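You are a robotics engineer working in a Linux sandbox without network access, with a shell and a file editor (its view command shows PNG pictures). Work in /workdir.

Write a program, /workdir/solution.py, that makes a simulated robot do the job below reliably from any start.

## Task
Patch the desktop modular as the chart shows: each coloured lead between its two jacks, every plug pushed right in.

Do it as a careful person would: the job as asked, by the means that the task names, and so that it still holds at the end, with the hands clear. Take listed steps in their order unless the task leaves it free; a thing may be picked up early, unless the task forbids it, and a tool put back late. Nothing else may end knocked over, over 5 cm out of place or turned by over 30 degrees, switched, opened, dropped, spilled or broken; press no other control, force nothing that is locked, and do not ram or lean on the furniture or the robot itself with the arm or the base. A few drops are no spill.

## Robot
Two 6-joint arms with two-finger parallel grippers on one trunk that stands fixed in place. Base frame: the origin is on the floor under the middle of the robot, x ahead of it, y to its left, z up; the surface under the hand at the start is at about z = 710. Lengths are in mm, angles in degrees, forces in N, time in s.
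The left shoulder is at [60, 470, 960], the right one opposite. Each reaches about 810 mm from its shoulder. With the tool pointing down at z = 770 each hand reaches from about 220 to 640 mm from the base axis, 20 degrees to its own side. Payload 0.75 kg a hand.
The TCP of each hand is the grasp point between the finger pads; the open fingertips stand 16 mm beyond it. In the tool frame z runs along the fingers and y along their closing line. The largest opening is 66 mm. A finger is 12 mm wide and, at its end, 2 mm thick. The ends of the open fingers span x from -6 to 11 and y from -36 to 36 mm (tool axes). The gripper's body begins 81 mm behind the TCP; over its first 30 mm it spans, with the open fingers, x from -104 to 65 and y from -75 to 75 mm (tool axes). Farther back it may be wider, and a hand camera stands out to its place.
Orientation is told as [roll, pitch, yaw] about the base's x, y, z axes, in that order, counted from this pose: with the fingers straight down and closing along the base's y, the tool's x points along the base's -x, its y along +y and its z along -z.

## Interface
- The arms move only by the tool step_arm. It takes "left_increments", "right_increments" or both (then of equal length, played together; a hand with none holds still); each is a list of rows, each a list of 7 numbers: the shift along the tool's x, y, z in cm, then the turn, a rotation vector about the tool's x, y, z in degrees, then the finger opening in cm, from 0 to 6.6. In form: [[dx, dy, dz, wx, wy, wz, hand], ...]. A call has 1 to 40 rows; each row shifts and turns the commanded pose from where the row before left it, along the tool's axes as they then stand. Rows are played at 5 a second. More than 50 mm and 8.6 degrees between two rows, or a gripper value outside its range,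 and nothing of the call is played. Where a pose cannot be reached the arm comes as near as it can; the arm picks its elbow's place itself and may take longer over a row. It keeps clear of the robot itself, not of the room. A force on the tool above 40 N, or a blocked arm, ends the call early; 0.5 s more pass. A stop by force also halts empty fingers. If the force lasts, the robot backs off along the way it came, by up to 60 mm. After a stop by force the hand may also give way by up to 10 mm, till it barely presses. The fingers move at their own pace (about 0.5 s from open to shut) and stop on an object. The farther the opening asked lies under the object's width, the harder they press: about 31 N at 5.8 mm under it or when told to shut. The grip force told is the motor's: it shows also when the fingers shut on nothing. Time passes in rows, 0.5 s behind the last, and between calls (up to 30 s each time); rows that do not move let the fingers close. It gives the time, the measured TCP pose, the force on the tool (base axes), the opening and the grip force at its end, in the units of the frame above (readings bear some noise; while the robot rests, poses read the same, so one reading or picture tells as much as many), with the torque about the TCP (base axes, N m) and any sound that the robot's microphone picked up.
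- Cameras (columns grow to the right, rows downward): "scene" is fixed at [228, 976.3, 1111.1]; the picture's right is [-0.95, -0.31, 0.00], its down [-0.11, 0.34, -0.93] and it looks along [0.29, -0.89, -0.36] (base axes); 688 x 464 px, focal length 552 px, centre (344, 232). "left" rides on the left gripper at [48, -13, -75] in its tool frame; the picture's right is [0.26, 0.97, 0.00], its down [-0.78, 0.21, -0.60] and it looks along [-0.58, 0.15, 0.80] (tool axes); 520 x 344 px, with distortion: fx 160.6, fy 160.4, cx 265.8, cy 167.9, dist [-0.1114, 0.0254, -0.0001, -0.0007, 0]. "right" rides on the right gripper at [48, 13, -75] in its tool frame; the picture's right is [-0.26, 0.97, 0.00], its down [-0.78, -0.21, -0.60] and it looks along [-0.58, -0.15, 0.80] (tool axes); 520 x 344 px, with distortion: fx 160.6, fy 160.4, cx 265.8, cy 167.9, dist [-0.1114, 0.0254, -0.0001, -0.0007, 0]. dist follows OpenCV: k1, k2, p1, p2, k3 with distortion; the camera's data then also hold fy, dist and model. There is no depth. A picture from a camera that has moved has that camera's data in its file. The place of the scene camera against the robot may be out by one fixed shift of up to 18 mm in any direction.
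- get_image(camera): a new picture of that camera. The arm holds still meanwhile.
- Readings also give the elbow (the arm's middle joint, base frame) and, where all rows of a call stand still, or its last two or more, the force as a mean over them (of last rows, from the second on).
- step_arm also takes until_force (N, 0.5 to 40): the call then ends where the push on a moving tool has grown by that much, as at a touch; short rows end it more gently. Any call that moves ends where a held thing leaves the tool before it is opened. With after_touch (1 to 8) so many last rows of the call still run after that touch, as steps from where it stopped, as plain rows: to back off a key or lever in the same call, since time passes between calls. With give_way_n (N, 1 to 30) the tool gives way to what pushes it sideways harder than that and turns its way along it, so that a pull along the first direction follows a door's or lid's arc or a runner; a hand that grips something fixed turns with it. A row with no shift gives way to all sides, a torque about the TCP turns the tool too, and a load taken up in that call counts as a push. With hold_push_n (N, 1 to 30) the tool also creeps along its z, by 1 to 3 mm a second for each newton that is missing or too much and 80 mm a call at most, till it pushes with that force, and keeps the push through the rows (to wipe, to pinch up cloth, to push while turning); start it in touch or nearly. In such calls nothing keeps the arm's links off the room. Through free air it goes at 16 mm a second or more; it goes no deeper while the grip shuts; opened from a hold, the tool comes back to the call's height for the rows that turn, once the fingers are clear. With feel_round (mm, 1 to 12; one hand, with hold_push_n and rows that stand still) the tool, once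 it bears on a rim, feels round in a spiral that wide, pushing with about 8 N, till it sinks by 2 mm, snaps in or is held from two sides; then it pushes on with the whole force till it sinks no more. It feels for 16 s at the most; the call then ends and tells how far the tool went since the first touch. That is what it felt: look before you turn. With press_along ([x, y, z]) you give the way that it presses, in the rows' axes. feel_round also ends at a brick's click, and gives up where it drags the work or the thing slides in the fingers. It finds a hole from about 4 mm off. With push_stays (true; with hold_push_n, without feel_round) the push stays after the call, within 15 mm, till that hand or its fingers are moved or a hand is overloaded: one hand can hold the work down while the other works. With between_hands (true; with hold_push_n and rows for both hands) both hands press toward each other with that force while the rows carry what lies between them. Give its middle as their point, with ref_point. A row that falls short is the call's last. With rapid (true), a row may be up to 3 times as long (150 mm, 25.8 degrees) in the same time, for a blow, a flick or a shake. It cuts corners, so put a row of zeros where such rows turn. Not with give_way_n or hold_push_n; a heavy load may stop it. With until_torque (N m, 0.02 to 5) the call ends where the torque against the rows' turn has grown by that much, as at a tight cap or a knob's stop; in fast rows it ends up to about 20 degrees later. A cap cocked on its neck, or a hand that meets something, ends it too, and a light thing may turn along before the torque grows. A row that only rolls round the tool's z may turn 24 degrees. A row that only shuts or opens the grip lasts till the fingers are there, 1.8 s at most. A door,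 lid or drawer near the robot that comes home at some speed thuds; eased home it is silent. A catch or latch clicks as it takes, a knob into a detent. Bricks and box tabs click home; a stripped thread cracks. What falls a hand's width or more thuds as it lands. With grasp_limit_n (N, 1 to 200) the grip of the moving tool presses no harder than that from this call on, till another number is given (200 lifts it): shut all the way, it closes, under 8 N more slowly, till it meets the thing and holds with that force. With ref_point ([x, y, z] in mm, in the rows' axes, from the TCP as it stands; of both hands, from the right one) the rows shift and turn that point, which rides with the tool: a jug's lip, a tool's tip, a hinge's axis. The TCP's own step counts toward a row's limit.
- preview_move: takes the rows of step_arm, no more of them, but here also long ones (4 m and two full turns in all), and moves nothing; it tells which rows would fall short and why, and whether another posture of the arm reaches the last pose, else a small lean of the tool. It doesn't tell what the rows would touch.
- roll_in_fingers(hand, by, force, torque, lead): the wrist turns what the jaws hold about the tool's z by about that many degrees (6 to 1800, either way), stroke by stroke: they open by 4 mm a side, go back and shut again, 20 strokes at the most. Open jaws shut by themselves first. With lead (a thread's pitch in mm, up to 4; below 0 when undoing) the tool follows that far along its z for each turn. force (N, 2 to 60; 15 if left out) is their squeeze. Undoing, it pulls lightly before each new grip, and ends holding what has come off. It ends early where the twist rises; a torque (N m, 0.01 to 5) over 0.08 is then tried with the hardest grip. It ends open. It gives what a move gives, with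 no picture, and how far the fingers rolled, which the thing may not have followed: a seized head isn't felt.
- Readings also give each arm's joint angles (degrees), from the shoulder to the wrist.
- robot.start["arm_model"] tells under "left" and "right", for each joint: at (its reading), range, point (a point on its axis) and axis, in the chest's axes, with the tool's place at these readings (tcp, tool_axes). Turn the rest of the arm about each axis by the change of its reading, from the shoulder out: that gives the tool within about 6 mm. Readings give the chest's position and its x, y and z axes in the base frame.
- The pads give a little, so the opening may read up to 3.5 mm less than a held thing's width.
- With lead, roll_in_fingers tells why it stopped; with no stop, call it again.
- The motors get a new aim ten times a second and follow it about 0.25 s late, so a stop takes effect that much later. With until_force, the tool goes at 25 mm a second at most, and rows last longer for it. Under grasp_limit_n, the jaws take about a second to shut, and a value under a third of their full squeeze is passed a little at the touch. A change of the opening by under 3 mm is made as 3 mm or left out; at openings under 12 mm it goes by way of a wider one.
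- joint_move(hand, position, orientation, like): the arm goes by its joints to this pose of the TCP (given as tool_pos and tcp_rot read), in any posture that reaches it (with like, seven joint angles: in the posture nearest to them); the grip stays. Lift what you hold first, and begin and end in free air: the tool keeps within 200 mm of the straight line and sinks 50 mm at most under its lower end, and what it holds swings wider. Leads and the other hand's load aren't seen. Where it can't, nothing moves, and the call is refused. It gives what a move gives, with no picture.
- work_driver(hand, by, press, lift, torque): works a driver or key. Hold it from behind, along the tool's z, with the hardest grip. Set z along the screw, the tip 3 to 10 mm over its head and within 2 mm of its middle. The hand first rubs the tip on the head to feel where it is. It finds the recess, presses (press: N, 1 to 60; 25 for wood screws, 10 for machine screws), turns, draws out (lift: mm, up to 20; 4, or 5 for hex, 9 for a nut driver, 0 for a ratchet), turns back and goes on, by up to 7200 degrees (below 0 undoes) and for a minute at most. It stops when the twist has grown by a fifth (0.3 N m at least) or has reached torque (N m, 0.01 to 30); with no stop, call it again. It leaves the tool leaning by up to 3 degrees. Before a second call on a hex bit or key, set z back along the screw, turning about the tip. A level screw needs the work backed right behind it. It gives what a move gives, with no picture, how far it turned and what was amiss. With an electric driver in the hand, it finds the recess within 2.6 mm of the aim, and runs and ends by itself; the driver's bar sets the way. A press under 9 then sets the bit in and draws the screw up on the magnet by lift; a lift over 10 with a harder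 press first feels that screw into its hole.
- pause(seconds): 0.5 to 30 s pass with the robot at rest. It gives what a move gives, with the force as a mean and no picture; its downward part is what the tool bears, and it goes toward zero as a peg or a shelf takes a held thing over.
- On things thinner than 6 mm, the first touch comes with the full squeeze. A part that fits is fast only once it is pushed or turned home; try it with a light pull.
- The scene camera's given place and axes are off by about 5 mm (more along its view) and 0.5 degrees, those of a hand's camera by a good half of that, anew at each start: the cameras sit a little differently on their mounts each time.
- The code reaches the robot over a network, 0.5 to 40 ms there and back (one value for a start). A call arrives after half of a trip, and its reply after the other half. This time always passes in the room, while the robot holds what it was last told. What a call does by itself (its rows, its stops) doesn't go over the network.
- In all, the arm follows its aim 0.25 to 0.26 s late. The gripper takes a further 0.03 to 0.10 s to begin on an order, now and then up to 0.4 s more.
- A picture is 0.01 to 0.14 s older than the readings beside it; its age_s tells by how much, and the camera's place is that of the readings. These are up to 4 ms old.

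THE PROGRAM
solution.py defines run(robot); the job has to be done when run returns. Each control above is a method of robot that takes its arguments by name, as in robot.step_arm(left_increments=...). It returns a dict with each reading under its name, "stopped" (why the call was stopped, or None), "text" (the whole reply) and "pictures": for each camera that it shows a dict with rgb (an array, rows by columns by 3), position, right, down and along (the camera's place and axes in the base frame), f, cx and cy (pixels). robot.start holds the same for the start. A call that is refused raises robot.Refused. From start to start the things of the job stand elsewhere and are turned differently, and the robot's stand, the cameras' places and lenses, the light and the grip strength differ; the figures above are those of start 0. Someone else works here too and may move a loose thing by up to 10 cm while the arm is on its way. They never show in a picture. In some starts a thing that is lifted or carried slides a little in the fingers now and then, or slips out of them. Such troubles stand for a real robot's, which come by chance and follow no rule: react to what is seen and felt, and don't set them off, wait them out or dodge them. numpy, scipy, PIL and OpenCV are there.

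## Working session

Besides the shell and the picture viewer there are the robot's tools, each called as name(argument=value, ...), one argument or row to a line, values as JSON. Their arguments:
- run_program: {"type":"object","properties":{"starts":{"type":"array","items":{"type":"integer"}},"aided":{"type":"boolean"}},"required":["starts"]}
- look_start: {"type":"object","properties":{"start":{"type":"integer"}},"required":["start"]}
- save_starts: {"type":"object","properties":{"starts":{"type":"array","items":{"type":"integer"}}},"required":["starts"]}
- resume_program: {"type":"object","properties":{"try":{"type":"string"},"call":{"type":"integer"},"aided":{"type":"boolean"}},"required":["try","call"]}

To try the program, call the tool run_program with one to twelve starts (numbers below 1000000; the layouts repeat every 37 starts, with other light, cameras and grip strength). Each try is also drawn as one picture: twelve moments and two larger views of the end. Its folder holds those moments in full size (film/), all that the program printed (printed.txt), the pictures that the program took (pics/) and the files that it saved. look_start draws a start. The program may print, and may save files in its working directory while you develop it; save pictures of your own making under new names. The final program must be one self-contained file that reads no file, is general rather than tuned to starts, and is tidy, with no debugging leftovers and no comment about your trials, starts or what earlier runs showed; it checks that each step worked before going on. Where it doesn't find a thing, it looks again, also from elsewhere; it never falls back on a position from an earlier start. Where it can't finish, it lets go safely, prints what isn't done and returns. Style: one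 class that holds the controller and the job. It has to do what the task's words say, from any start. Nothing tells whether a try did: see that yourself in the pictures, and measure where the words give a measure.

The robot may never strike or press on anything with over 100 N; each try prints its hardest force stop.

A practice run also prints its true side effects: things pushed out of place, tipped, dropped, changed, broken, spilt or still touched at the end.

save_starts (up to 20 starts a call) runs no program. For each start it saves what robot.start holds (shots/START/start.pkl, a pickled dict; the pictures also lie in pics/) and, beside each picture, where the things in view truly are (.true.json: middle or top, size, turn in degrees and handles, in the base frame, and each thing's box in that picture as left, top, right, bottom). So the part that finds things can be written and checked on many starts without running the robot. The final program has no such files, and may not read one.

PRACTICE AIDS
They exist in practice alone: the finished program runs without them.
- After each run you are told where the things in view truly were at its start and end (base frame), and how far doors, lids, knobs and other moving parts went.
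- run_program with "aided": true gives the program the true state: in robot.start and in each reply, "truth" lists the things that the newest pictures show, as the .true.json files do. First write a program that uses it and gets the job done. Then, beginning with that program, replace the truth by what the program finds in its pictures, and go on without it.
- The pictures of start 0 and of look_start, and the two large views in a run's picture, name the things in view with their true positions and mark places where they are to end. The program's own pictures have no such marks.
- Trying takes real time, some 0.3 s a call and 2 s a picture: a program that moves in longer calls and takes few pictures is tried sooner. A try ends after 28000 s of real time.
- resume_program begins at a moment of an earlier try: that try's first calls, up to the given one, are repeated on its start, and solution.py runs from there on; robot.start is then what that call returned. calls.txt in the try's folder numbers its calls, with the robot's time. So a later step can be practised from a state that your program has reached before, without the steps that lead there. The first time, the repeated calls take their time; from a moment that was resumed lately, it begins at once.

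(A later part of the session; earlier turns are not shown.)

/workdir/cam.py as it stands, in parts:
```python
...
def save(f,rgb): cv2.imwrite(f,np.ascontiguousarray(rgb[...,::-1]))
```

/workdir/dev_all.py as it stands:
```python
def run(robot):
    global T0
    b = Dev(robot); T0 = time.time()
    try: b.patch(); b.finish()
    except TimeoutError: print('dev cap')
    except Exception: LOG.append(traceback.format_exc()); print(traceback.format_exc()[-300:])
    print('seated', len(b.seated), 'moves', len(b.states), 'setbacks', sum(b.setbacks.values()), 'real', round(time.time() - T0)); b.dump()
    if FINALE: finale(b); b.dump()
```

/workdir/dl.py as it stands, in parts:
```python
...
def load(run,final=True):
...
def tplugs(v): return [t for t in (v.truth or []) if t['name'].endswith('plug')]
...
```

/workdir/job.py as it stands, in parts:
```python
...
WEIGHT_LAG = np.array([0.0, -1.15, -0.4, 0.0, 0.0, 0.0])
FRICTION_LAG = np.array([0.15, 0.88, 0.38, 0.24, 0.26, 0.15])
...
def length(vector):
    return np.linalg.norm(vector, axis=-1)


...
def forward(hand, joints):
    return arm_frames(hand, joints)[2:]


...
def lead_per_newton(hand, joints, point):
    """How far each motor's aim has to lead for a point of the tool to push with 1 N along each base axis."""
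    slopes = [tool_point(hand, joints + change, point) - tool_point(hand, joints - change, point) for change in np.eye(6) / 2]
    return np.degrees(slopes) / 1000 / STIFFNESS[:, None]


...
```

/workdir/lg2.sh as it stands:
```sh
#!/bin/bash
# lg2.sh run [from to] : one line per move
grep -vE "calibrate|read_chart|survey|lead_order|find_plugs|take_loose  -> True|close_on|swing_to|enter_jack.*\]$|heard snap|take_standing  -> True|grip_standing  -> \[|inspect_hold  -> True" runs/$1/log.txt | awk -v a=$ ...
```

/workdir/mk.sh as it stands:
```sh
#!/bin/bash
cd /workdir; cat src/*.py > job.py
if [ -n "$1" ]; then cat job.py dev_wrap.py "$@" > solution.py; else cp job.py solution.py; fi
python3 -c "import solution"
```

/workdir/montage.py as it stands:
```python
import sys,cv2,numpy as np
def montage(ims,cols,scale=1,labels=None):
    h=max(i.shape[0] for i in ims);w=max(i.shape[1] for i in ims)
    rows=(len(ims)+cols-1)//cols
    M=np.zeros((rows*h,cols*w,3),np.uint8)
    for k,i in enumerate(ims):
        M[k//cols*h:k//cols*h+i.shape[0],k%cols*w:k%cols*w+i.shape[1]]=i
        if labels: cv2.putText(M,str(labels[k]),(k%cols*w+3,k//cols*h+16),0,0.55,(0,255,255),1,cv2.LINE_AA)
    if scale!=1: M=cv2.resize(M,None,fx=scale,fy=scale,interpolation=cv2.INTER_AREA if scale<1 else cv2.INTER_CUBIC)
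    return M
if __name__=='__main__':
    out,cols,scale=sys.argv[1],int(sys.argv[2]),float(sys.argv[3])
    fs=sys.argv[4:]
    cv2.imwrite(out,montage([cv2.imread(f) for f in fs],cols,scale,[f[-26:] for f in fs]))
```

```bash
cd /workdir && python3 lg3.py 028_start8 | tail -22 | cut -c1-900
```

```text
566 blue:  left 15 ((-19,-1),[472 176 715] yaw 66) m -0.9),(0,0)); C 24 -2; inspect_hold False; take_loose False; lay_down ([472.8 183.7 715.3]) None;
591 blue:  left 33 ((-10,-3),[481 182 715] yaw 47) m 0.1),(3,1)); C 39 -2; C 34 -3; T-1,-2; s8 2>5:5(-2.4,-1.6); enter_jack (3,1) None; C 42 -3; T-1,-2,-2,-1,-1,-2,-1; enter_jack (3,1) None; C 39 -3; hover None; enter_jack (3,1) None; C 42 -3; lay_down ([434.8 180.4 713.3]) None;
668 blue: left 40 ((0,0),[434 176 715] yaw 6) m 1.3),(1,2)) ok 1
698 blue: right 36 (1,2) m 1.6),(3,2)) ok 2
730 blue:  right 36 (3,2) m 1.6),(1,1)); M[(770,1)] (17.00,0.75); M[(770,1)] (16.00,0.62); grip_standing None; take_standing False;
746 blue:  right 36 (3,2) m 1.5),(1,1)); M[(767,1)] (14.00,0.64); s4 15>1:-2(0.4,-1.0); STOP step_arm 5 (right hand): the arm was blocked (hand on something outside); the commanded pose is now the measured one; guide miss [-18.5 30.5 9.9]; hover None; enter_jack (1,1) None; STOP step_arm 21 (right hand): FORCE 40 N; STOP step_arm 6 (right hand): FORCE 40 N; STOP step_arm 6 (right hand): FORCE 40 N; travel right [67 52 53 166 -45 21] to [66 50 52 166 -43 23] False; STOP step_arm 14 (right hand): FORCE 40 N; STOP step_arm 4 (right hand): FORCE 40 N; STOP step_arm 3 (right hand): FORCE 40 N; travel right [78 51 57 -10 45 -146] to [66 50 52 -14 43 -157] False; STOP step_arm 4 (right hand): FORCE 40 N; STOP step_arm 4 (right hand): FORCE 40 N; STOP step_arm 4 (right hand): FORCE 40 N; travel right [79 45 62 -12 46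 -142] to [59 50 52 14 43 157] False; STOP step_arm 4 (right hand): FORCE 40 N; 
796 blue:  None;
858 orange:  left 40 ((0,0),[607 282 722] yaw 300 pitch 4) m 1.6),(0,0)); guide miss [-2 -4.6 -1.3]; take_loose False;
870 orange:  left 45 ((0,0),[607 274 716] yaw 312) m 1.4),(0,0)); STOP step_arm 6 (left hand): FORCE 40 N; guide miss [1 1.6 -17]; take_loose False;
880 orange:  left 45 ((10,0),[607 282 727] yaw 299 pitch 2) m 1.4),(0,0)); guide miss [-5.5 -5.2 -5.9]; take_loose False;
891 orange:  left 33 ((0,0),[611 289 715] yaw 309) m 1.1),(0,0)); STOP step_arm 3 (left hand): FORCE 40 N; guide miss [23.5 5.5 -18.4]; take_loose False;
901 orange:  left 45 ((-10,0),[606 274 741] yaw 313 pitch -3) m 1.4),(0,0)); take_loose False;
909 orange:  left 40 ((-10,0),[605 272 743] yaw 311 pitch -1) m 1.4),(0,0)); take_loose False;
917 orange:  left 33 ((-10,0),[605 272 743] yaw 311) m 1.2),(0,0)); take_loose False;
925 orange:  left 45 ((0,0),[611 290 715] yaw 308) m 1.0),(0,0)); take_loose False;
931 orange:  left 40 ((0,0),[606 273 715] yaw 311) m 0.9),(0,0)); take_loose False;
937 red:  right 45 ((0,0),[709 -494 715] yaw 332) m 1.0),(5,0)); guide miss [2.6 -7.3 3.9]; take_loose False;
949 red:  right 40 ((0,3),[708 -494 715] yaw 333) m 1.0),(5,0)); C 42 2; refind_panel [421.5 -116.6 742 1.9] False; T-4; s7 7>7:1(0.1,-0.2); s12 10>16:3(-0.9,1.2); M(1.00,0.03);
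991 red:  right -15 ((0,0),[403 -349 715] yaw 269) m -2.3),None); C -16 -0; lay_down ([414.7 -457.7 713.2]) None;
1019 red:  right 40 ((0,0),[421 -334 715] yaw 52) m 1.3),(3,0)); C 41 -0; refind_panel [421.5 -116.6 742 1.9] False; T-4; s7 7>7:1(-1.5,0.4); s12 11>15:1(-2.2,2.1); s37 19>37~18(3.0,-2.3); M(10.00,0.01);
1070 red:  right 54 (3,0) m 1.3),(3,0)); M(-5.00,0.24); refind_panel [421.5 -116.6 742 1.9] False; grip_standing None;
1080 red:  ok 0
```

```bash
cd /workdir && cat t_w.py; awk '$1>=746 && $1<=800' runs/028_start8/log.txt | cut -c1-220; ls runs/028_start8/film
```

```text
import sys
from dl import *
ims=[];lab=[]
for a in sys.argv[1:]:
    run,n=a.split(':'); run=run if 'start' in run else LAST.split('_')[0]+'_start'+run
    if run!=globals().get('LAST'): b,V=load(run); LAST=run
    v=min(V,key=lambda v:abs(v.n-int(n))); px(v)
    im=(255*(v.rgb[...,::-1]/255)**0.7).astype(np.uint8)[::-1,::-1].copy() if v.tool[1][2,0]<-0.2 else (255*(v.rgb[...,::-1]/255)**0.7).astype(np.uint8).copy()
    ims.append(im[:, 60:460]); lab.append(f'{run[9:]}:{v.n} {v.tag[:8]}')
cv2.imwrite('v.png',montage(ims,3,1,lab))
746  measure_standing (3, 2)[(770, 1)] -> (16.00, 0.62)
746  grip_standing  -> None
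746  take_standing  -> False
746 ==== blue  t 2535 cpu 68 rss 347
746  plan_move  -> (grasp(right tilt 36 (3, 2) m 1.5), (1, 1))
749  measure_standing (3, 2)[(767, 1)] -> (14.00, 0.64)
755  close_on 13.2 tilt 36.7 pad [0.  0.  7.2] -> True
755  grip_standing  -> [ 378.3 -151.1  742. ]
760  slide 4 15:-1(-1.4,-0.2) 12:-5(0.7,-0.8) 10:-3(-1.4,-0.2) 6:-4(0.1,-0.4) 1:-2(0.4,-1.0)
761  take_standing  -> True
766    STOP step_arm 'stopped in row 5 (right hand): the arm was blocked (hand on something outside); the commanded pose is now the measured one'
767  swing_to right to [ 63.  45.  85. 110. -53. -63.] -> True
768  guide miss [-18.5  30.5   9.9] F [  1.  -10.2  -0.2] q [ 64.  45.  85. 111. -54. -62.] -> False
769  hover  -> None
769  enter_jack (1, 1) q [ 64.  41.  85. 115. -57. -68.] -> None
770    STOP step_arm 'stopped in row 21 (right hand): the force on the tool passed its limit at 40 N (the readings are from after the stop); the commanded pose is now the measured one'
771  swing_to right to [ 66.  47.  58. 159. -47.   9.] -> True
772    STOP step_arm 'stopped in row 6 (right hand): the force on the tool passed its limit at 40 N (the readings are from after the stop); the commanded pose is now the measured one'
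773  swing_to right to [ 66.  51.  53. 165. -46.  21.] -> True
774    STOP step_arm 'stopped in row 6 (right hand): the force on the tool passed its limit at 40 N (the readings are from after the stop); the commanded pose is now the measured one'
775  swing_to right to [ 65.  51.  52. 166. -45.  22.] -> True
775  travel right [ 67.  52.  53. 166. -45.  21.] to [ 66.  50.  52. 166. -43.  23.] -> False
777    STOP step_arm 'stopped in row 14 (right hand): the force on the tool passed its limit at 40 N (the readings are from after the stop); the commanded pose is now the measured one'
778  swing_to right to [  73.   53.   55.   -9.   44. -149.] -> True
779    STOP step_arm 'stopped in row 4 (right hand): the force on the tool passed its limit at 40 N (the readings are from after the stop); the commanded pose is now the measured one'
780  swing_to right to [  75.   51.   57.  -10.   44. -148.] -> True
781    STOP step_arm 'stopped in row 3 (right hand): the force on the tool passed its limit at 40 N (the readings are from after the stop); the commanded pose is now the measured one'
782  swing_to right to [  76.   50.   57.  -10.   44. -147.] -> True
782  travel right [  78.   51.   57.  -10.   45. -146.] to [  66.   50.   52.  -14.   43. -157.] -> False
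783    STOP step_arm 'stopped in row 4 (right hand): the force on the tool passed its limit at 40 N (the readings are from after the stop); the commanded pose is now the measured one'
784  swing_to right to [  76.   48.   59.  -10.   45. -145.] -> True
785    STOP step_arm 'stopped in row 4 (right hand): the force on the tool passed its limit at 40 N (the readings are from after the stop); the commanded pose is now the measured one'
786  swing_to right to [  77.   47.   61.  -11.   45. -144.] -> True
787    STOP step_arm 'stopped in row 4 (right hand): the force on the tool passed its limit at 40 N (the readings are from after the stop); the commanded pose is now the measured one'
788  swing_to right to [  77.   45.   63.  -11.   45. -143.] -> True
788  travel right [  79.   45.   62.  -12.   46. -142.] to [ 59.  50.  52.  14.  43. 157.] -> False
789    STOP step_arm 'stopped in row 4 (right hand): the force on the tool passed its limit at 40 N (the readings are from after the stop); the commanded pose is now the measured one'
790  swing_to right to [  78.   44.   64.  -12.   45. -142.] -> True
791    STOP step_arm 'stopped in row 4 (right hand): the force on the tool passed its limit at 40 N (the readings are from after the stop); the commanded pose is now the measured one'
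792  swing_to right to [  78.   43.   65.  -12.   45. -141.] -> True
793    STOP step_arm 'stopped in row 4 (right hand): the force on the tool passed its limit at 40 N (the readings are from after the stop); the commanded pose is now the measured one'
794  swing_to right to [  78.   43.   65.  -12.   46. -140.] -> True
794  travel right [  79.   43.   65.  -13.   46. -139.] to [  59.   50.   52. -166.  -43.  -23.] -> False
794  inspect_hold  -> False
796  lay_down ([219.6 151.  861.4]) -> None
796 ==== blue  t 2948 cpu 73 rss 347
00_0s.png
01_62s.png
02_103s.png
03_179s.png
04_256s.png
05_405s.png
06_562s.png
07_814s.png
08_952s.png
09_1172s.png
10_1373s.png
11_1633s.png
```

```bash
cd /workdir && sed -n '760,772p' runs/028_start8/calls.txt; python3 - <<'E'
from dl import *
b,V=load('028_start8')
import pickle
L=pickle.load(open('runs/028_start8/log.pkl','rb'))
for c in L['calls']:
    if 760<=c[0]<=772:
        o=c[2]; print(c[0],c[1],np.round(o['right_tool_pos']),np.round(o['right_tcp_rot']),np.round(o['right_ft_force']),o['right_opening'], np.round(c[3][1],1) if len(c)>3 else '')
E
python3 t_w.py 028_start8:749 8:746 8:797; python3 -c "
from PIL import Image
a=Image.open('/workdir/v.png'); b=Image.open('/workdir/runs/028_start8/film/09_1172s.png'); print(a.size,b.size)
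c=Image.new('RGB',(max(a.width,b.width),a.height+b.height)); c.paste(a,(0,0)); c.paste(b,(0,a.height)); c.save('/workdir/v.png')"
```

```text
760 1088.4 s step_arm
761 1090.1 s step_arm
762 1093.0 s step_arm
763 1094.7 s step_arm
764 1096.2 s step_arm
765 1097.8 s step_arm
766 1099.7 s step_arm
767 1100.5 s joint_move
768 1101.2 s step_arm
769 1102.3 s step_arm
770 1107.1 s step_arm
771 1107.9 s joint_move
772 1109.5 s step_arm
760 step_arm [ 379. -158.  811.] [  0. -55.  27.] [  2.   2. -10.] 13.4 [ 0.1 -1.5 -0.1 -0.9 -0.2  0.3]
761 step_arm [ 377. -159.  863.] [  1. -54.  26.] [-1. -1. -9.] 14.4 [ 0.  -1.7 -0.7 -0.8 -0.1  0.6]
762 step_arm [431. -64. 850.] [ -5. -50.  -4.] [ -8. -25.   0.] 14.6 [ 3.9 -1.1 -1.5 -1.2  1.1  0.4]
763 step_arm [429. -60. 818.] [ -1. -52.  -6.] [ 0. -8.  5.] 14.6 [ 3.5 -0.6 -0.3 -1.6  1.   0.7]
764 step_arm [431. -58. 822.] [  0. -52.  -7.] [ -2. -19.  -2.] 14.6 [ 5.  -2.  -1.7 -1.6  1.4  0.3]
765 step_arm [431. -56. 825.] [  1. -52.  -8.] [ -2. -25.  -2.] 14.9 [ 6.4 -2.  -1.7 -2.1  1.9  0.4]
766 step_arm [437. -64. 818.] [  0. -52.  -9.] [-0. -2.  1.] 13.0 
767 joint_move [430. -60. 818.] [  0. -52.  -9.] [ 3. -5. -2.] 13.2 [ 3.6 -1.3 -1.  -0.5  0.3 -0.2]
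768 step_arm [426. -60. 818.] [  0. -52.  -9.] [  1. -10.  -0.] 13.2 [ 3.8 -1.3 -1.  -0.5  0.8 -0.2]
769 step_arm [419. -62. 845.] [ -2. -51.  -8.] [  1. -10. -10.] 13.2 [ 3.3 -3.1 -1.5 -0.9  0.8 -0. ]
770 step_arm [358.  98. 872.] [  16.   27. -108.] [ 4. 12. -2.] 12.7 
771 joint_move [331. 111. 872.] [  16.   26. -105.] [ 1. -7. -2.] 12.5 [ 1.6 -1.2 -0.9  0.2  0.4  0.1]
772 step_arm [357. 120. 861.] [   2.   31. -128.] [4. 5. 0.] 12.7 
(1200, 344) (640, 400)
```

View /workdir/v.png

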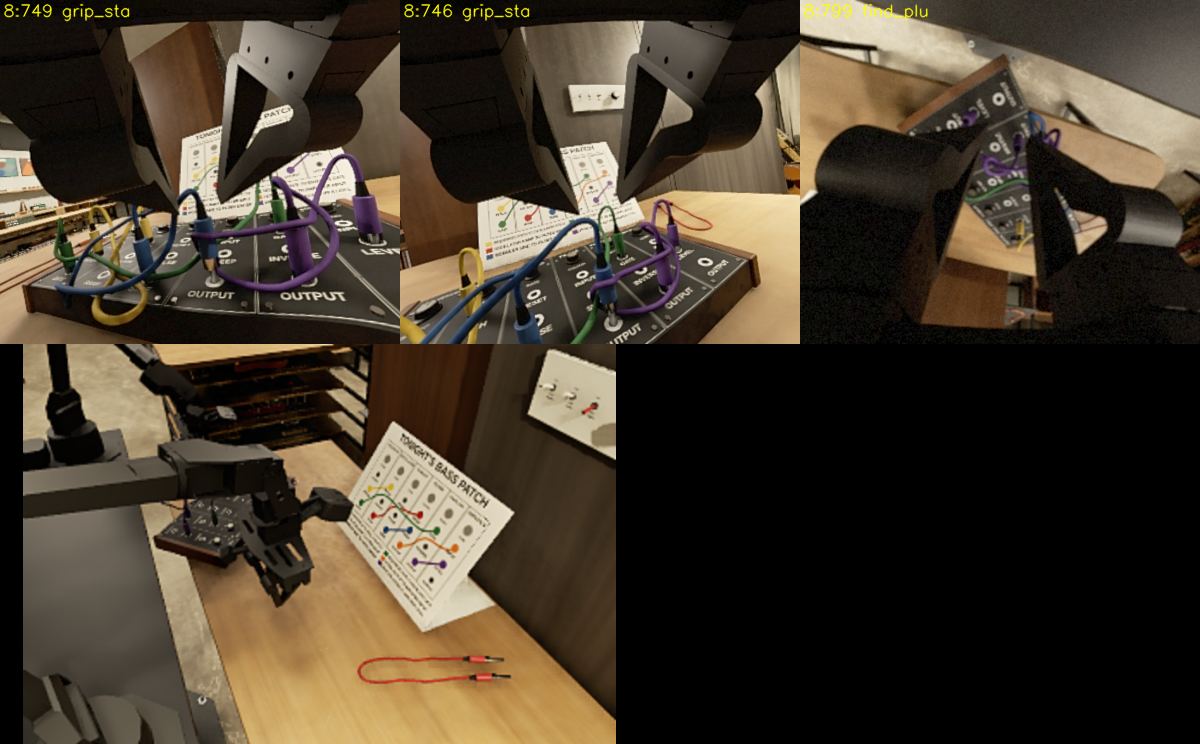

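```bash
cd /workdir && cat dl.py | head -40; cat > t_lag.py <<'E'
import pickle,sys,numpy as np,collections
from job import *
np.set_printoptions(suppress=True,precision=1,linewidth=200)
T=collections.Counter();N=collections.Counter();rows=[]
for run in sys.argv[1:]:
    L=pickle.load(open(f'runs/{run}/log.pkl','rb'))
    prev=None;t0=0
    for c in L['calls']:
        o=c[2]; dt=o['time_s']-t0; t0=o['time_s']
        if len(c)>3:
            hand,lag,lags,tag=c[3]
            p=np.array(o[hand+'_tool_pos']); d=length(p-np.array(prev[hand+'_tool_pos'])) if prev else 0
            kind=tag+(':long' if d>75 else '')
            T[kind]+=dt;N[kind]+=1
            ex=np.maximum(lag-lags[1],0)+np.minimum(lag-lags[0],0)
            if d>35 and not o['stopped'] and 'slide' not in tag:
                q=np.delete(o[hand+'_joint angles'],2)
                lead=lead_per_newton(hand,q,np.zeros(3)); W=1/FRICTION_LAG.clip(0.4)[:,None]
                F=np.linalg.lstsq(lead*W,ex*W[:,0],rcond=None)[0]
                rows.append((length(F),run[9:],c[0],tag,round(d),ex,F,np.array(o[hand+'_ft_force']),o[hand+'_opening']))
        prev=o
for k,v in T.most_common(): print(k,N[k],round(v))
rows.sort(key=lambda r:-r[0]); print(len(rows),np.percentile([r[0] for r in rows],[50,90,95,99]))
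for r in rows[:32]: print(f'{r[0]:.1f}',*r[1:])
E
./mk.sh dev_cfg.py dev_all.py; python3 t_lag.py 028_start{17,18,0,2,23,8}
```

```text
import pickle,cv2,numpy as np,glob,sys
from job import *
from montage import montage
np.set_printoptions(suppress=True,linewidth=200,precision=2)
def load(run,final=True):
    run=f'runs/{run}' if not run.startswith('runs') else run
    L=pickle.load(open(run+'/log.pkl','rb')); b=Patcher.__new__(Patcher); b.panel=L['panel']; b.errors=L['errors']; b.chart=L['chart']; b.plugged={}; b.calls=L['calls']; b.log=L; b.white=L.get('white',{}); b.standing={}; b.seated=set()
    V=[]
    F=sorted([f for f in glob.glob(run+'/pics/*.png') if 'scene' not in f and not f.split('/')[-1].startswith('000')],key=lambda f:int(f.split('/')[-1].split('_')[0])); F=F[len(F)-len(L['views']):]
    for d,f in zip(L['views'],F):
        v=SimpleNamespace(**d); v.file=f; V.append(v); assert v.hand in f
        if final: b.place_camera(v,b.errors[v.hand])
    return b,V
def px(v):
    im=cv2.imread(v.file); v.rgb=im[...,::-1].astype(np.float32); v.free=Patcher.free_of_fingers(v,v.open); return v
def show(v,gamma=0.8):
    im=(255*(px(v).rgb[...,::-1]/255)**gamma).astype(np.uint8).copy()
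    cs,_=cv2.findContours((v.free<0.5).astype(np.uint8),cv2.RETR_LIST,cv2.CHAIN_APPROX_NONE); cv2.drawContours(im,cs,-1,(255,0,255),1); return im
def tplugs(v): return [t for t in (v.truth or []) if t['name'].endswith('plug')]
def scatter(x,y,c=None,w=270,h=190,yl=None,title=''):
    im=np.full((h,w,3),255,np.uint8); x=np.array(x,float); y=np.array(y,float); yl=yl or (y.min()-1e-6,y.max()+1e-6)
    X=lambda a:int(8+(a-x.min())/(np.ptp(x)+1e-9)*(w-16)); Y=lambda a:int(h-8-(a-yl[0])/(yl[1]-yl[0])*(h-16))
    cv2.line(im,(0,Y(0)),(w,Y(0)),(200,200,200)); cv2.line(im,(X(0),0),(X(0),h),(200,200,200)); cv2.rectangle(im,(0,0),(w-1,h-1),(0,0,0))
    for i in range(len(x)): cv2.circle(im,(X(x[i]),Y(y[i])),2,(0,0,220) if c is not None and c[i]>0 else (220,0,0),-1)
    cv2.putText(im,f'{title} x {x.min():.2f}..{x.max():.2f} y {yl[0]:.1f}..{yl[1]:.1f}',(3,12),0,0.38,(0,0,0),1,cv2.LINE_AA); return im
find_plugs:long 366 1247
enter_jack 1140 1225
slide 974 1081
take_loose:long 124 828
take_loose 465 692
enter_jack:long 105 641
 360 424
calibrate:long 94 319
grip_standing 205 315
lower 325 311
find_plugs 92 245
close_on 132 241
inspect_hold:long 43 206
inspect:long 51 172
grip_standing:long 31 146
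read_chart:long 30 126
survey:long 40 121
calibrate 40 108
clear_mouth 97 102
lay_down 54 90
take_standing 31 47
refind_panel:long 16 46
lay_down:long 9 36
inspect 17 34
inspect_hold 14 12
refind_panel 3 11
:long 3 8
1693 [ 1.9  6.7  9.4 15.3]
37.9 8 860 find_plugs 350 [ 0.   2.1 -4.2  0.   2.   0. ] [-11.    3.9  36.1] [-19.2   5.6  -2.4] 25.9
24.3 8 871 find_plugs 85 [-0.4  1.  -2.5  0.   1.3 -0.1] [-7.6  3.  22.9] [-15.1   3.8  -1. ] 25.9
24.3 23 695 take_loose 86 [ 0.   0.   1.2 -0.1  0.   0.2] [-19.    3.8  14.7] [ 7.4  1.2 -8.3] 25.7
23.7 18 398 take_loose 42 [ 0.6  1.5 -0.5  1.6 -0.8 -2.3] [ 11.4 -15.8 -13.4] [-18.6  21.9  22.9] 24.0
23.1 17 948 find_plugs 448 [ 0.   0.   1.9  0.  -1.4  0. ] [  6.7  -8.9 -20.3] [-9.  11.1 -0.5] 26.5
21.9 18 55 survey 323 [ 0.   1.1 -2.7  0.   1.1  0.5] [-5.6 -0.3 21.2] [-19.    1.1  -1.9] 66.0
19.9 0 162 find_plugs 366 [ 0.   0.   1.8  0.  -1.1  0. ] [  7.6   4.2 -17.9] [-20.7  -8.2  -3.6] 66.1
19.0 8 950 find_plugs 140 [-0.3  0.8 -1.7  0.   1.2  0.5] [-11.9   0.3  14.8] [-7.8  1.4 -0.4] 25.7
18.6 23 104 find_plugs 113 [-0.1  0.6 -2.1 -0.2  1.   0. ] [-1.2 -1.4 18.5] [-12.1 -16.3   0. ] 25.7
18.4 18 392 find_plugs 104 [ 0.  -0.6  1.3  0.4 -1.2 -0.8] [  5.8  -6.2 -16.3] [  9.9 -10.   -0.6] 25.9
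17.9 23 829 inspect 275 [-0.1  0.2  0.  -2.  -0.7  1.8] [11.3 12.1 -6.9] [-2.8 -5.2  2.3] 26.0
17.3 23 507 find_plugs 335 [ 0.   0.7 -1.8  0.   0.9  0.4] [-6.5  1.7 15.9] [-20.9   5.2  -2.5] 26.4
16.3 0 115 enter_jack 38 [ 0.   0.   0.6 -0.1 -0.6  0.3] [-10.    7.   10.9] [ 0.4 -1.2  5. ] 11.9
16.1 17 589 find_plugs 144 [ 0.   0.   1.3  0.  -0.9  0. ] [  6.8  -5.5 -13.6] [ 2.2 -1.7  2.4] 25.7
15.9 2 679 find_plugs 101 [-0.   0.4 -1.4  0.   0.9  0. ] [-7.   2.8 14. ] [-20.8   7.1  -2.4] 25.8
15.9 2 716 find_plugs 278 [ 0.   0.8 -1.8  0.2  0.8 -0.3] [-5.   1.8 15. ] [-21.    7.2  -1.8] 25.8
15.6 8 939 find_plugs 365 [-4.1  0.7 -1.5  0.   0.4  0.1] [-5.6 -6.5 13.1] [-21.1  -0.2  -3.1] 25.7
15.2 8 839 find_plugs 180 [-4.2  0.   0.4 -0.1  0.   0. ] [  5.7 -11.5  -8.3] [ 7.5  3.3 -0.8] 25.7
15.1 8 992 find_plugs 286 [ 0.   0.9 -1.8  0.   0.8  0.2] [-6.4  0.3 13.6] [-5.3  1.3  1.3] 26.4
14.5 23 697 take_loose 47 [0.  0.1 0.4 0.  0.5 0. ] [-8.7  1.8 11.4] [-5.2  1.   5.1] 25.7
14.4 0 944  215 [ 0.1  0.  -1.1  0.   0.1 -0.3] [-0.3 -0.  14.4] [ 2.5 -0.2 -4.2] 25.6
14.3 8 491 find_plugs 420 [ 0.9  0.7 -1.8  0.2  0.5 -0. ] [-5.2 -0.1 13.4] [-21.    4.9  -1.9] 25.4
14.1 8 943 take_loose 113 [-4.1  0.1 -0.1  0.3  0.  -0.5] [10.  -5.9 -8. ] [-9.6 -1.3  4.7] 25.7
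14.0 2 654 find_plugs 385 [ 0.   0.6 -1.5  0.   0.7 -0.1] [-4.3  1.2 13.3] [-18.6   4.6  -1.9] 25.8
14.0 8 801 find_plugs 426 [-4.2  0.7 -0.9  0.   0.8  0. ] [ 2.1 -9.3 10.2] [-10.  -14.6  -1.4] 25.7
13.8 8 827 find_plugs 338 [-4.9  0.   0.2  0.   0.  -0.4] [  3.1 -13.4   0.1] [7.  2.5 1.9] 25.7
13.7 8 219 find_plugs 354 [-0.2  0.5 -1.5  0.   0.5 -0. ] [-0.6  0.9 13.6] [-13.1   8.6  -0.2] 66.0
13.6 0 885  35 [-0.4  0.   0.1 -0.5 -0.7  0. ] [-5.5  5.2 11.3] [ 3.1 -1.9 -9.9] 25.6
13.6 18 782 take_standing 58 [-0.1  0.  -0.5 -0.2 -0.3  0. ] [ 8.3  7.7 -7.6] [ 1.5  1.  -7.4] 12.5
13.1 0 371 find_plugs 77 [ 0.   0.9 -1.9  0.3  0.9  0.2] [-3.1 -0.2 12.7] [-14.   -4.3   2.8] 25.6
13.1 8 952 find_plugs 48 [-0.5  0.4 -1.1  0.2  0.9  0.4] [-8.3 -0.2 10.1] [-5.9  1.4  0.3] 25.7
12.8 17 914 inspect 74 [ 0.   0.1  0.   1.4 -0.3 -1. ] [ 8.4  7.1 -6.4] [1.  1.3 2.5] 25.7
```

```bash
cd /workdir && cat > t_lag.py <<'E'
import pickle,sys,numpy as np,collections
from job import *
np.set_printoptions(suppress=True,precision=1,linewidth=200)
rows=[]
lags=np.array([WEIGHT_LAG-FRICTION_LAG,WEIGHT_LAG+FRICTION_LAG])
for run in sys.argv[1:]:
    L=pickle.load(open(f'runs/{run}/log.pkl','rb'))
    prev=None
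    for c in L['calls']:
        o=c[2]
        if len(c)>3:
            hand,lag,_,tag=c[3]
            p=np.array(o[hand+'_tool_pos']); d=length(p-np.array(prev[hand+'_tool_pos'])) if prev else 0
            ex=lag-np.clip(lag,*lags)
            if d>30 and not o['stopped'] and 'slide' not in tag and not (run.endswith('t8') and c[0]>770) and length((p-L['panel'][:3])[:2])<330:
                q=np.delete(o[hand+'_joint angles'],2)
                D=forward(hand,q+ex)[0]-forward(hand,q)[0]
                rows.append((length(D),run[9:],c[0],tag,round(d),ex,D,np.array(o[hand+'_ft_force']),o[hand+'_opening']))
        prev=o
rows.sort(key=lambda r:-r[0]); print(len(rows),np.percentile([r[0] for r in rows],[50,90,95,99]))
for r in rows[:22]: print(f'{r[0]:.1f}',*r[1:])
E
python3 t_lag.py 028_start{17,18,0,2,23,8}; grep -h close_on runs/028_start*/log.txt | awk '{print $3}' | sort -n | uniq -c | tr '\n' ' '
```

```text
1206 [1.4 4.  5.6 8.9]
38.9 8 762 enter_jack 110 [ 3.7  0.  -0.7 -1.   0.8  0.3] [-24.3  29.9   4.7] [ -7.8 -25.4   0. ] 14.6
33.5 8 763 enter_jack 32 [ 3.3  0.   0.  -1.3  0.7  0.5] [-22.7  24.5   1.7] [ 0.3 -8.2  4.6] 14.6
11.8 18 549 enter_jack 414 [ 0.7  0.  -1.   0.3  0.   0. ] [-6.   7.6  6.8] [ -4.  -14.8   2.4] 12.2
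11.6 17 948 find_plugs 448 [ 0.1  0.   2.1  0.  -1.4  0. ] [ -2.5   0.9 -11.3] [-9.  11.1 -0.5] 26.5
10.8 0 690 grip_standing 43 [-0.1 -0.9  0.   0.2  0.  -0.1] [ 1.3 -1.  10.7] [ 2.4 -2.4 -5.3] 25.6
10.1 23 849 take_loose 58 [ 0.6  0.6  0.5  0.3  0.  -0.3] [-7.3  0.5 -7. ] [ 1.8 -2.7  9.6] 25.7
10.0 0 712 take_standing 45 [-0.1 -0.9  0.   0.   0.3  0. ] [ 0.9 -0.1  9.9] [ 3.8 -3.5 -5.7] 11.9
9.8 0 162 find_plugs 366 [ 0.   0.   1.8  0.  -1.1  0. ] [-1.6 -0.7 -9.6] [-20.7  -8.2  -3.6] 66.1
9.5 17 945 take_loose 465 [ 0.4  0.   1.4  0.  -0.9  0.1] [-5.5  0.7 -7.7] [-9.2 -8.1  2.3] 25.7
9.4 18 747 take_standing 54 [-0.1  0.  -1.2  0.3  0.  -0.8] [3.4 4.5 7.5] [-0.3  0.8 -6.4] 12.5
9.3 0 554 enter_jack 51 [ 0.  -0.8  0.2 -0.5  0.   0.6] [0.9 0.8 9.2] [ 0.8  0.2 -6.9] 11.9
9.2 18 398 take_loose 42 [ 0.6  1.3 -0.3  1.6 -0.8 -2.3] [-2.1 -4.1 -8. ] [-18.6  21.9  22.9] 24.0
8.9 17 122 enter_jack 199 [ 0.3  0.  -0.9 -0.4  0.   0.8] [ 0.9 -6.4  6.2] [-9.4 14.8  0.8] 11.7
8.9 17 337 grip_standing 47 [ 0.2  0.5  0.3  0.3 -0.2 -0.8] [-3.5 -1.  -8.1] [1.9 5.2 9.6] 25.0
8.8 8 748 grip_standing 49 [-0.7  0.6  0.5 -0.7 -0.2  0.4] [ 0.8 -6.7 -5.7] [0.4 3.7 7.7] 26.6
8.7 18 620 enter_jack 53 [ 0.   0.  -1.3  1.1  0.  -1.4] [0.9 4.3 7.5] [ 1.1  0.6 -7.3] 12.0
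8.4 17 589 find_plugs 144 [ 0.   0.   1.5  0.  -0.9  0. ] [-1.7  0.8 -8.2] [ 2.2 -1.7  2.4] 25.7
8.2 18 812 take_standing 54 [ 0.   0.  -1.4  0.  -0.8  0.1] [3.6 2.3 6.9] [-0.4 -0.6 -6.5] 12.2
8.1 18 356 grip_standing 44 [ 0.   0.  -1.   0.   0.  -0.1] [1.9 4.4 6.6] [ 1.   0.5 -6.1] 26.4
7.9 2 1083 enter_jack 49 [ 0.  -0.5 -0.3  0.1  0.   0. ] [ 1.3 -1.7  7.6] [ 0.  -1.4 -6.7] 12.5
7.8 0 845 take_loose 41 [-0.4  0.   1.2  0.  -0.5  0.1] [-0.8  6.9 -3.6] [-1.  -2.   4.1] 26.5
7.7 23 837 take_loose 38 [ 0.1  1.   0.  -0.3  0.6  0.5] [-3.1 -0.4 -7. ] [-11.  -14.1  20.9] 25.7
      1 10.6       1 10.8       2 11.7      14 11.8      13 11.9       6 12.0       3 12.1      13 12.2       2 12.3      10 12.4      38 12.5       3 12.6       1 13.2       1 13.3       1 14.6       1 14.9       1 24.6       1 25.2       1 25.4       2 25.7       1 25.9       1 26.0       2 26.3       2 26.4 
```

```bash
cd /workdir && for s in 17 18 0 2 23 8; do grep -h close_on runs/028_start$s/log.txt | awk '$3<20{printf "%s:%s ", $1,$3}'; echo; done; for r in runs/02[67]*; do grep -h close_on $r/log.txt | awk '$3<20{printf "%s ", $3}'; echo; done
```

```text
85:12.2 119:11.7 157:11.7 198:12.5 283:12.5 311:12.2 354:13.3 376:12.5 394:12.5 509:12.2 549:14.6 637:12.5 699:12.5 744:12.0 
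69:12.0 108:12.0 144:12.5 167:12.5 205:12.5 251:12.5 279:12.0 322:12.0 461:12.5 544:12.2 689:12.2 713:11.8 742:12.5 777:12.5 805:12.5 838:12.5 901:14.9 939:12.5 
77:12.4 111:11.9 147:12.4 173:12.4 303:12.1 343:12.4 381:12.4 421:12.6 461:12.4 496:12.4 533:11.9 610:11.9 661:11.9 704:12.4 790:12.6 807:12.4 826:12.4 851:12.6 
69:11.8 111:12.2 157:11.8 225:12.2 277:11.8 331:12.5 355:12.5 503:12.5 526:12.2 558:12.2 597:12.5 690:11.8 728:11.8 765:11.8 786:11.8 826:12.5 862:11.8 887:11.8 945:11.8 987:12.5 1024:10.6 1060:12.5 
66:12.5 124:11.9 161:12.5 207:12.1 243:12.5 281:12.1 305:12.5 359:12.5 379:11.9 397:11.9 419:12.5 472:11.9 518:12.5 581:11.9 645:12.3 705:12.5 742:11.9 767:11.9 812:12.3 883:11.9 936:11.9 
101:12.5 154:12.5 230:12.5 272:12.2 380:12.2 418:11.8 480:12.2 504:12.5 527:12.5 579:10.8 604:12.5 682:12.2 705:12.0 755:13.2 965:12.5 1007:11.8 1032:11.8 
12.5 11.8 12.5 12.5 12.6 12.4 11.8 
12.5 12.5 12.5 11.7 12.0 13.0 
12.5 12.2 12.5 12.5 12.5 11.8 
12.5 12.1 12.5 12.5 12.1 12.1 12.5 
12.5 12.5 12.5 11.9 12.0 11.8 
12.4 12.4 12.4 11.8 11.7 12.4 12.3 
11.9 11.9 11.7 11.9 12.5 11.8 
12.0 11.7 12.0 12.2 12.5 12.5 
11.8 12.5 12.2 11.8 12.5 
12.5 12.5 12.5 11.7 
12.3 12.5 12.0 11.9 12.0 12.5 11.9 
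11.8 11.8 11.8 11.8 12.4 12.2 
```

```bash
cd /workdir && python3 lg3.py 028_start0 | cut -c1-420
```

```text
65 yellow: left 33 ((0,0),[579 305 717] yaw 24) m 0.8),(1,0)) ok 1 5
99 yellow:  left 25 ((0,0),[585 298 717] yaw 12) m 0.8),(0,1)); C 30 1; T-2; s7 6>9:1(1.0,0.2); s12 11>12:2(1.6,0.5); s37 14>19~21(2.0,0.6); M[(766,0)] (10.50,0.87);
141 yellow: left 36 (0,1) m 1.6),(0,1)) ok 0 14
160 purple: right 45 ((0,0),[572 -227 717] yaw 12) m 1.2),(5,1)) ok 1 9
194 purple:  right 33 ((10,3),[559 -174 717] yaw 344) m 0.2),(4,2)); take_loose False;
207 purple:  right 33 ((27,5),[558 -169 717] yaw 345) m -1.3),(4,2)); take_loose False;
222 purple:  right 33 ((27,5),[558 -167 717] yaw 348) m -1.8),(4,2)); take_loose False;
236 purple:  right 25 ((0,0),[558 -165 717] yaw 348) m 0.2),(5,2)); take_loose False;
249 purple:  right 15 ((0,0),[562 -160 717] yaw -4) m 0.2),(5,2)); take_loose False;
261 purple:  right 25 ((10,0),[562 -160 717] yaw -5) m 0.1),(5,2)); take_loose False;
275 purple:  right 15 ((10,0),[566 -152 717] yaw 1) m -0.1),(5,2)); STOP step_arm 1 (right hand): FORCE 40 N; take_loose False;
290 purple: right 33 ((10,0),[571 -149 717] yaw 3) m -0.3),(4,2)) ok 1 17
330 orange: left 40 ((0,0),[673 363 717] yaw 26) m 1.3),(0,0)) ok 1
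360 orange:  None;
368 blue: left 45 ((0,0),[608 509 717] yaw 335) m 1.4),(2,2)) ok 1 12
408 blue: left 33 ((0,-3),[509 352 717] yaw 43) m 0.4),(3,1)) ok 1 9
448 red: right 45 ((0,0),[602 -388 717] yaw 337) m 1.4),(3,0)) ok 1 9
484 red: right 25 ((0,0),[529 -273 717] yaw 286) m 0.8),(5,0)) ok 3
527 red:  right 36 (5,0) m 1.2),(1,2)); M(19.50,0.81); s4 9>-1:-3(0.6,-0.2); T1,-1; s7 3>6:3(-3.0,-1.1); enter_jack (1,2) None; C 43 2; T-5; s7 9>9:1(-0.1,-1.2); s12 11>12:3(0.1,-1.3); s37 13>30~11 SNAP; M(0.00,0.78);
576 green: right 33 ((0,0),[592 -130 717] yaw 11) m 0.8),(4,0)) ok 1 18
638 green:  right 25 ((10,0),[376 -278 717] yaw 273) m 0.4),(5,0)); C 27 -1; refind_panel [392.4 57.5 744.2 -2.9] True; T-2; s7 5>8:2(1.8,-0.5); s12 10>12:3(2.0,-1.0); M[(772,1)] (18.50,0.75);
683 green:  left 54 (5,0) m 0.3),(0,2)); M[(772,2)] (-5.00,0.71); refind_panel [392.4 57.5 744.2 -2.9] True; grip_standing None; take_standing False;
692 green:  left 54 (5,0) m -0.1),(0,2)); M[(772,2)] (0.00,0.66); s4 30>-3:-7(2.4,-0.2); T-3; s7 7>11:1(-0.9,1.1); s12 15>15:1(-0.0,0.7); s37 17>19~21(3.8,0.8); M(25.50,0.02);
733 green:  left 46 (0,2) m 1.5),(0,2)); M(15.50,0.03); refind_panel [392.4 57.5 744.2 -2.9] True; grip_standing None;
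739 green:  left 25 ((10,3),[362 -12 759] yaw 282) m 0.0),(0,2)); take_loose False;
749 green:  left -15 ((-10,0),[294 169 717] yaw 48) m -2.4),None); C -6 -2 p0.83 m0.50 e0.73; inspect_hold False; take_loose False; lay_down ([298.4 159.1 777.7]) None;
794 green:  left -15 ((-10,0),[294 159 717] yaw 53) m -2.9),None); C -7 -2 p0.86 m0.54 e0.82; inspect_hold False; take_loose False; lay_down ([295.3 152.9 776.8]) None;
811 green:  left -15 ((-10,0),[297 162 717] yaw 50) m -3.3),None); C -6 -3 p0.83 m0.47 e0.75; inspect_hold False; take_loose False; lay_down ([299.1 154.1 776.3]) None; M...; inspect None;
838 green:  left 25 ((19,1),[291 160 717] yaw 57) m -0.5),(0,2)); C 25 1; T-1; clear_mouth None; T-2; s7 7>11:1(1.2,-0.4); s12 14>14:1(0.9,0.0); s37 17>32:22 SNAP; M[(754,1)] (-1.00,0.89);
887 orange:  None; M...; inspect None;
896 orange:  None; M...; inspect None;
929 orange:  None; M...; OOR; M[(754,1)] (3.50,0.47); M[(754,1)] (0.00,0.79); M(2.00,0.77); M[(754,1)] (-1.50,0.73); inspect None;
```

```bash
cd /workdir && cat t_pnp2.py; cat > t_hov.py <<'E'
from dl import *
rows=[];ims=[];lab=[]
for run in sys.argv[1:]:
    b,V=load(run); col=None
    marks=[(int(l.split()[0]),l.split()[2]) for l in open(f'runs/{run}/log.txt') if ' ==== ' in l]
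    for v in V:
        if v.tag!='enter_jack' or not v.hold or (run.endswith('t8') and v.n>770): continue
        col=[c for n,c in marks if n<=v.n][-1]
        c=v.tool[0]+v.tool[1]@v.hold.centre
        T=[t for t in tplugs(v) if t['name'].startswith(col) and length(np.array(t['centre'])-c)<25]
        rows.append((run,v.n,col,T[0] if T else None,c,v.tool[1]@v.hold.axis,hasattr(v.hold,'edges')))
print(len(rows),sum(r[3] is not None for r in rows)); print(rows[0])
print(sorted([r[3].get('tilt',0) for r in rows if r[3]]))
for r in rows:
    if r[3] and r[3].get('tilt',0)>=5: print(r[0],r[1],r[2],r[3]['tilt'],r[3].get('turn'),r[3].get('yaw'),(r[3]['centre']-r[4]).round(),r[5],r[6])
E
python3 t_hov.py 028_start{17,18,0,2,23,8}
```

```text
from dl import *
import re
def pnp(b,v,jack,reach=9):
    if not b.match_rings(v,reach): return None
    place=b.jack_place(jack); rings=b.from_panel(JACK_PLACES[v.jacks])-place
    f=lambda x:np.concatenate([((project(v,place+x[:3]+rings@turn(x[3:]).T)-v.pixels)/0.5).ravel(),x[:3]/(3,3,2.5),x[3:]/0.4])
    return least_squares(f,np.zeros(6),loss='soft_l1').x
R=[]
for run in sorted(glob.glob('runs/02[78]_start*')):
    b,V=load(run); L=open(run+'/log.txt').read().split('\n')
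    for i,l in enumerate(L):
        m=re.match(r'(\d+)  ring (\d+) \[(.*)\]',l)
        if not m: continue
        n=int(m[1]); off=np.array(m[3].split(),float); T=[]; 
        for k in L[i+1:]:
            t=re.match(r'\d+  T \[(.*)\]',k)
            if t: T.append(np.array(t[1].split(),float))
            e=re.search(r'enter_jack \((\d), (\d)\).*-> (.*)',k)
            if e: break
        if not e or not T or (run.endswith('028_start8') and n>760): continue
        v=[u for u in V if u.n<=n][-1]; px(v); jack=(int(e[1]),int(e[2])); x=pnp(b,v,jack)
        if x is None: continue
        ok=e[3]!='None'; Rz=about_z(heading(v.tool[1][:,2])); d=(x[:3]-off)@Rz
        miss=T[:-1] if ok else T; lev=np.median([t[2] for t in miss]) if miss else np.nan
        R.append((*d,lev,*(T[-1][:2] if ok else (np.nan,np.nan)),len(T),len(v.jacks),v.hold.values[0],v.hold.values[1],v.hold.values[2]))
        if len(T)>2: print(run[5:].replace('_start',':'),v.n,v.hand[0],jack,'r',len(v.jacks),JACKS.index(jack) in list(v.jacks),'d',d.round(1),'lev',round(lev,1),'hole',T[-1][:2] if ok else None,len(T),v.hold.values[:3].round(0))
R=np.array(R); pickle.dump(R,open('pnp.pkl','wb')); print(len(R))
k=~np.isnan(R[:,3]); print('lev vs dz',np.corrcoef(R[k,2],R[k,3])[0,1],np.std(R[k,3]),np.std(R[k,3]-R[k,2]),np.mean(R[k,3]-R[k,2]))
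k=~np.isnan(R[:,4]); print('hole x vs dx',np.corrcoef(R[k,0],R[k,4])[0,1],np.std(R[k,4]),np.std(R[k,4]-R[k,0]),np.mean(R[k,4]-R[k,0]),np.mean(R[k,5]-R[k,1]))
106 98
('028_start17', 90, 'yellow', {'name': 'yellow patch plug', 'centre': [448.0, 111.0, 805.0], 'size': [14.0, 14.0, 80.0], 'yaw': 76.0, 'tilt': 1, 'foot_top_z': [765.0, 846.0]}, array([463.65, 126.28, 807.36]), array([ 0.02, -0.03, -1.  ]), True)
[0, 1, 1, 1, 1, 1, 1, 1, 1, 1, 1, 1, 1, 1, 1, 1, 1, 1, 2, 2, 2, 2, 2, 2, 2, 2, 2, 2, 2, 2, 2, 2, 2, 2, 2, 2, 2, 2, 2, 2, 2, 2, 2, 3, 3, 3, 3, 3, 3, 3, 3, 3, 3, 3, 3, 3, 3, 3, 3, 3, 3, 3, 3, 3, 3, 3, 3, 3, 3, 4, 4, 4, 4, 4, 4, 4, 4, 4, 4, 4, 4, 4, 4, 5, 5, 5, 5, 5, 5, 5, 6, 6, 6, 7, 7, 7, 7, 23]
028_start18 786 green 5 None -41.0 [-9. -0.  2.] [ 0.04  0.01 -1.  ] False
028_start0 715 green 7 None 63.0 [ 0.  2. 16.] [ 0.03 -0.04 -1.  ] False
028_start2 118 purple 6 None 109.0 [-6. -7. -1.] [ 0.03  0.04 -1.  ] True
028_start2 362 green 5 None -1.0 [ -3. -14.   4.] [ 0.02  0.01 -1.  ] True
028_start2 398 green 5 None -11.0 [ -5. -13.   4.] [ 0.02  0.02 -1.  ] True
028_start2 434 green 5 None -40.0 [ -9. -11.   4.] [ 0.01  0.02 -1.  ] True
028_start2 606 green 7 None -168.0 [-7. -7. -1.] [ 0.01 -0.02 -1.  ] False
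028_start2 695 orange 5 None 107.0 [-6. -6. -0.] [ 0.02 -0.03 -1.  ] True
028_start2 701 orange 5 None 97.0 [-6. -6. -1.] [ 0.02 -0.03 -1.  ] True
028_start2 734 orange 5 None -150.0 [-10.  -1.  -1.] [ 0.02 -0.03 -1.  ] True
028_start2 1031 blue 6 None 94.0 [-14.  -6.   5.] [ 0.01 -0.03 -1.  ] True
028_start23 586 orange 6 None 109.0 [-7. -3. -1.] [ 0.   -0.02 -1.  ] True
028_start23 608 orange 7 None 101.0 [-5. -3. -0.] [ 0.01 -0.03 -1.  ] True
028_start23 889 orange 23 None -168.0 [-16.   3.   9.] [ 0.01  0.04 -1.  ] True
028_start8 612 blue 7 None -132.0 [-0. 13.  4.] [ 0.01 -0.02 -1.  ] True
```

```bash
cd /workdir && grep -l "left the\|slipped\|leaves" runs/0*/log.txt | head; grep -h "STOP" runs/0*/log.txt | sed -E 's/^[0-9]+ +//; s/[0-9.]+/N/g; s/left|right/H/g' | cut -c1-130 | sort | uniq -c | sort -rn | head; grep -h "heard" runs/0*/log.txt | sed -E 's/^[0-9]+ +//' | sort | uniq -c; for r in runs/027_* runs/028_*; do awk -v R=${r##*/} '/enter_jack|plan_move/{p=$0} /slide (37|4) /{ if ($0 !~ /SNAP/ && ($3==37 || $NF ~ /^(2[0-9]|1[0-9]|[5-9])[:~]/)) {s=$1" s"$3" "$4" "$(NF-1)" "$NF; w=1} else if ($3==37) n++ } w&&/measure_standing/{print R, s, $3,$4,$5,$6,$7,$8; w=0} END{print R, "snaps", n}' $r/log.txt; done | sed -E 's/\([-0-9.]+,[-0-9.]+\)//g; s/_start/:/'
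```

```text
runs/022_start0/log.txt
     63 STOP step_arm 'stopped in row N (H hand): the force on the tool passed its limit at N N (the readings are from after the stop); th
     12 STOP step_arm out of reach
      8 STOP step_arm "out of reach, approached as far as the arm can: row N (row N: the arm can't take that pose from this posture; short
      5 STOP step_arm stopped in row N (H hand): it sank and bears again, or is held from two sides; the comm
      2 STOP step_arm stopped in row N (H hand): the force on the tool passed its limit at N N (the reading
      2 STOP step_arm "N, N, N, N, -N, -N]\nH_elbow: [N, N, N]\nH hand out of reach, approached as far as the arm can: row N (row N: the a
      1 STOP step_arm stopped in row N (H hand): the held thing H the tool; the commanded pose is now the 
      1 STOP step_arm stopped in row N (H hand): the force on the tool passed its limit at N N (the readings
      1 STOP step_arm 'stopped in row N (H hand): the arm was blocked (hand on something outside); the commanded pose is now the measured 
      1 STOP step_arm " N, N, N, -N, N]\nH_elbow: [N, -N, N]\nH hand out of reach, approached as far as the arm can: row N (row N: the arm
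      1 heard pop
    111 heard snap
      2 heard thud
027:1 304 s37 12:1 18~25 18~28 (0, 2)[(768, 1)] -> (13.50, 0.58)
027:1 snaps 5
027:17 189 s37 14:1 28~23 29~26 (5, 1)[(758, 1)] -> (1.50, 0.69)
027:17 209 s37 28:1 31~24 32~27 (5, 1)[(758, 1)] -> (2.00, 0.90)
027:17 305 s37 16:1 29~23 29~26 (4, 2)[] -> (4.50, 0.97) 
027:17 snaps 2
027:18 snaps 4
027:27 281 s37 13:1 23~24 27:24 (4, 2)[(758, 1)] -> (3.50, 0.78)
027:27 snaps 3
027:3 217 s37 14:1 24~22 25:23 (4, 2)[(761, 1)] -> (7.00, 0.85)
027:3 snaps 4
027:5 snaps 6
028:0 136 s37 14:1 19~17 19~21 (0, 1)[(766, 0)] -> (10.50, 0.87)
028:0 728 s37 17:1 18~18 19~21 (0, 2)[] -> (25.50, 0.02) 
028:0 snaps 10
028:17 363 s4 23:-1 17:-19 16~-26 (0, 2)[] -> (7.50, 0.77) 
028:17 383 s4 22:-1 17:-14 11~-22 (0, 2)[] -> (15.50, 0.61) 
028:17 530 s37 13:1 24~17 24:17 (4, 0)[] -> (6.50, 0.61) 
028:17 720 s37 19:1 34~18 34~20 (2, 2)[] -> (8.00, 0.07) 
028:17 snaps 8
028:18 132 s37 13:1 23~20 23:18 (1, 0)[(761, 1)] -> (0.00, 0.86)
028:18 snaps 7
028:2 214 s37 15:1 20:10 ASTRAY (4, 2)[(765, 1)] -> (11.00, 0.69)
028:2 313 s37 14:1 23~12 ASTRAY (4, 0)[(764, 1)] -> (9.50, 0.84)
028:2 752 s37 11:1 12~18 12~20 (3, 2)[(773, 1)] -> (12.50, 0.76)
028:2 1104 s37 13:1 21~17 22~20 (3, 1)[(764, 1)] -> (14.00, 0.75)
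028:2 snaps 9
028:23 264 s37 18:1 29~18 29~22 (4, 0)[(757, 1)] -> (3.50, 0.86)
028:23 288 s37 26:1 27~20 27~24 (4, 0)[(758, 1)] -> (4.50, 0.86)
028:23 347 s37 13:1 22~18 22~21 (0, 2)[(765, 1)] -> (11.00, 0.82)
028:23 386 s4 28:-1 25~-23 23~-26 (4, 0)[(763, 1)] -> (7.50, 0.77)
028:23 673 s37 9:1 9~19 9~22 (3, 2)[(779, 89)] -> (9.00, 0.20)
028:23 800 s37 12:1 15~18 15~21 (3, 1)[(769, 1)] -> (15.00, 0.76)
028:23 snaps 10
028:8 464 s37 13:1 21~19 22~22 (0, 2)[(765, 0)] -> (10.00, 0.71)
028:8 1065 s37 19:1 36~15 37~18 (3, 0)[] -> (10.00, 0.01) 
028:8 snaps 7
```

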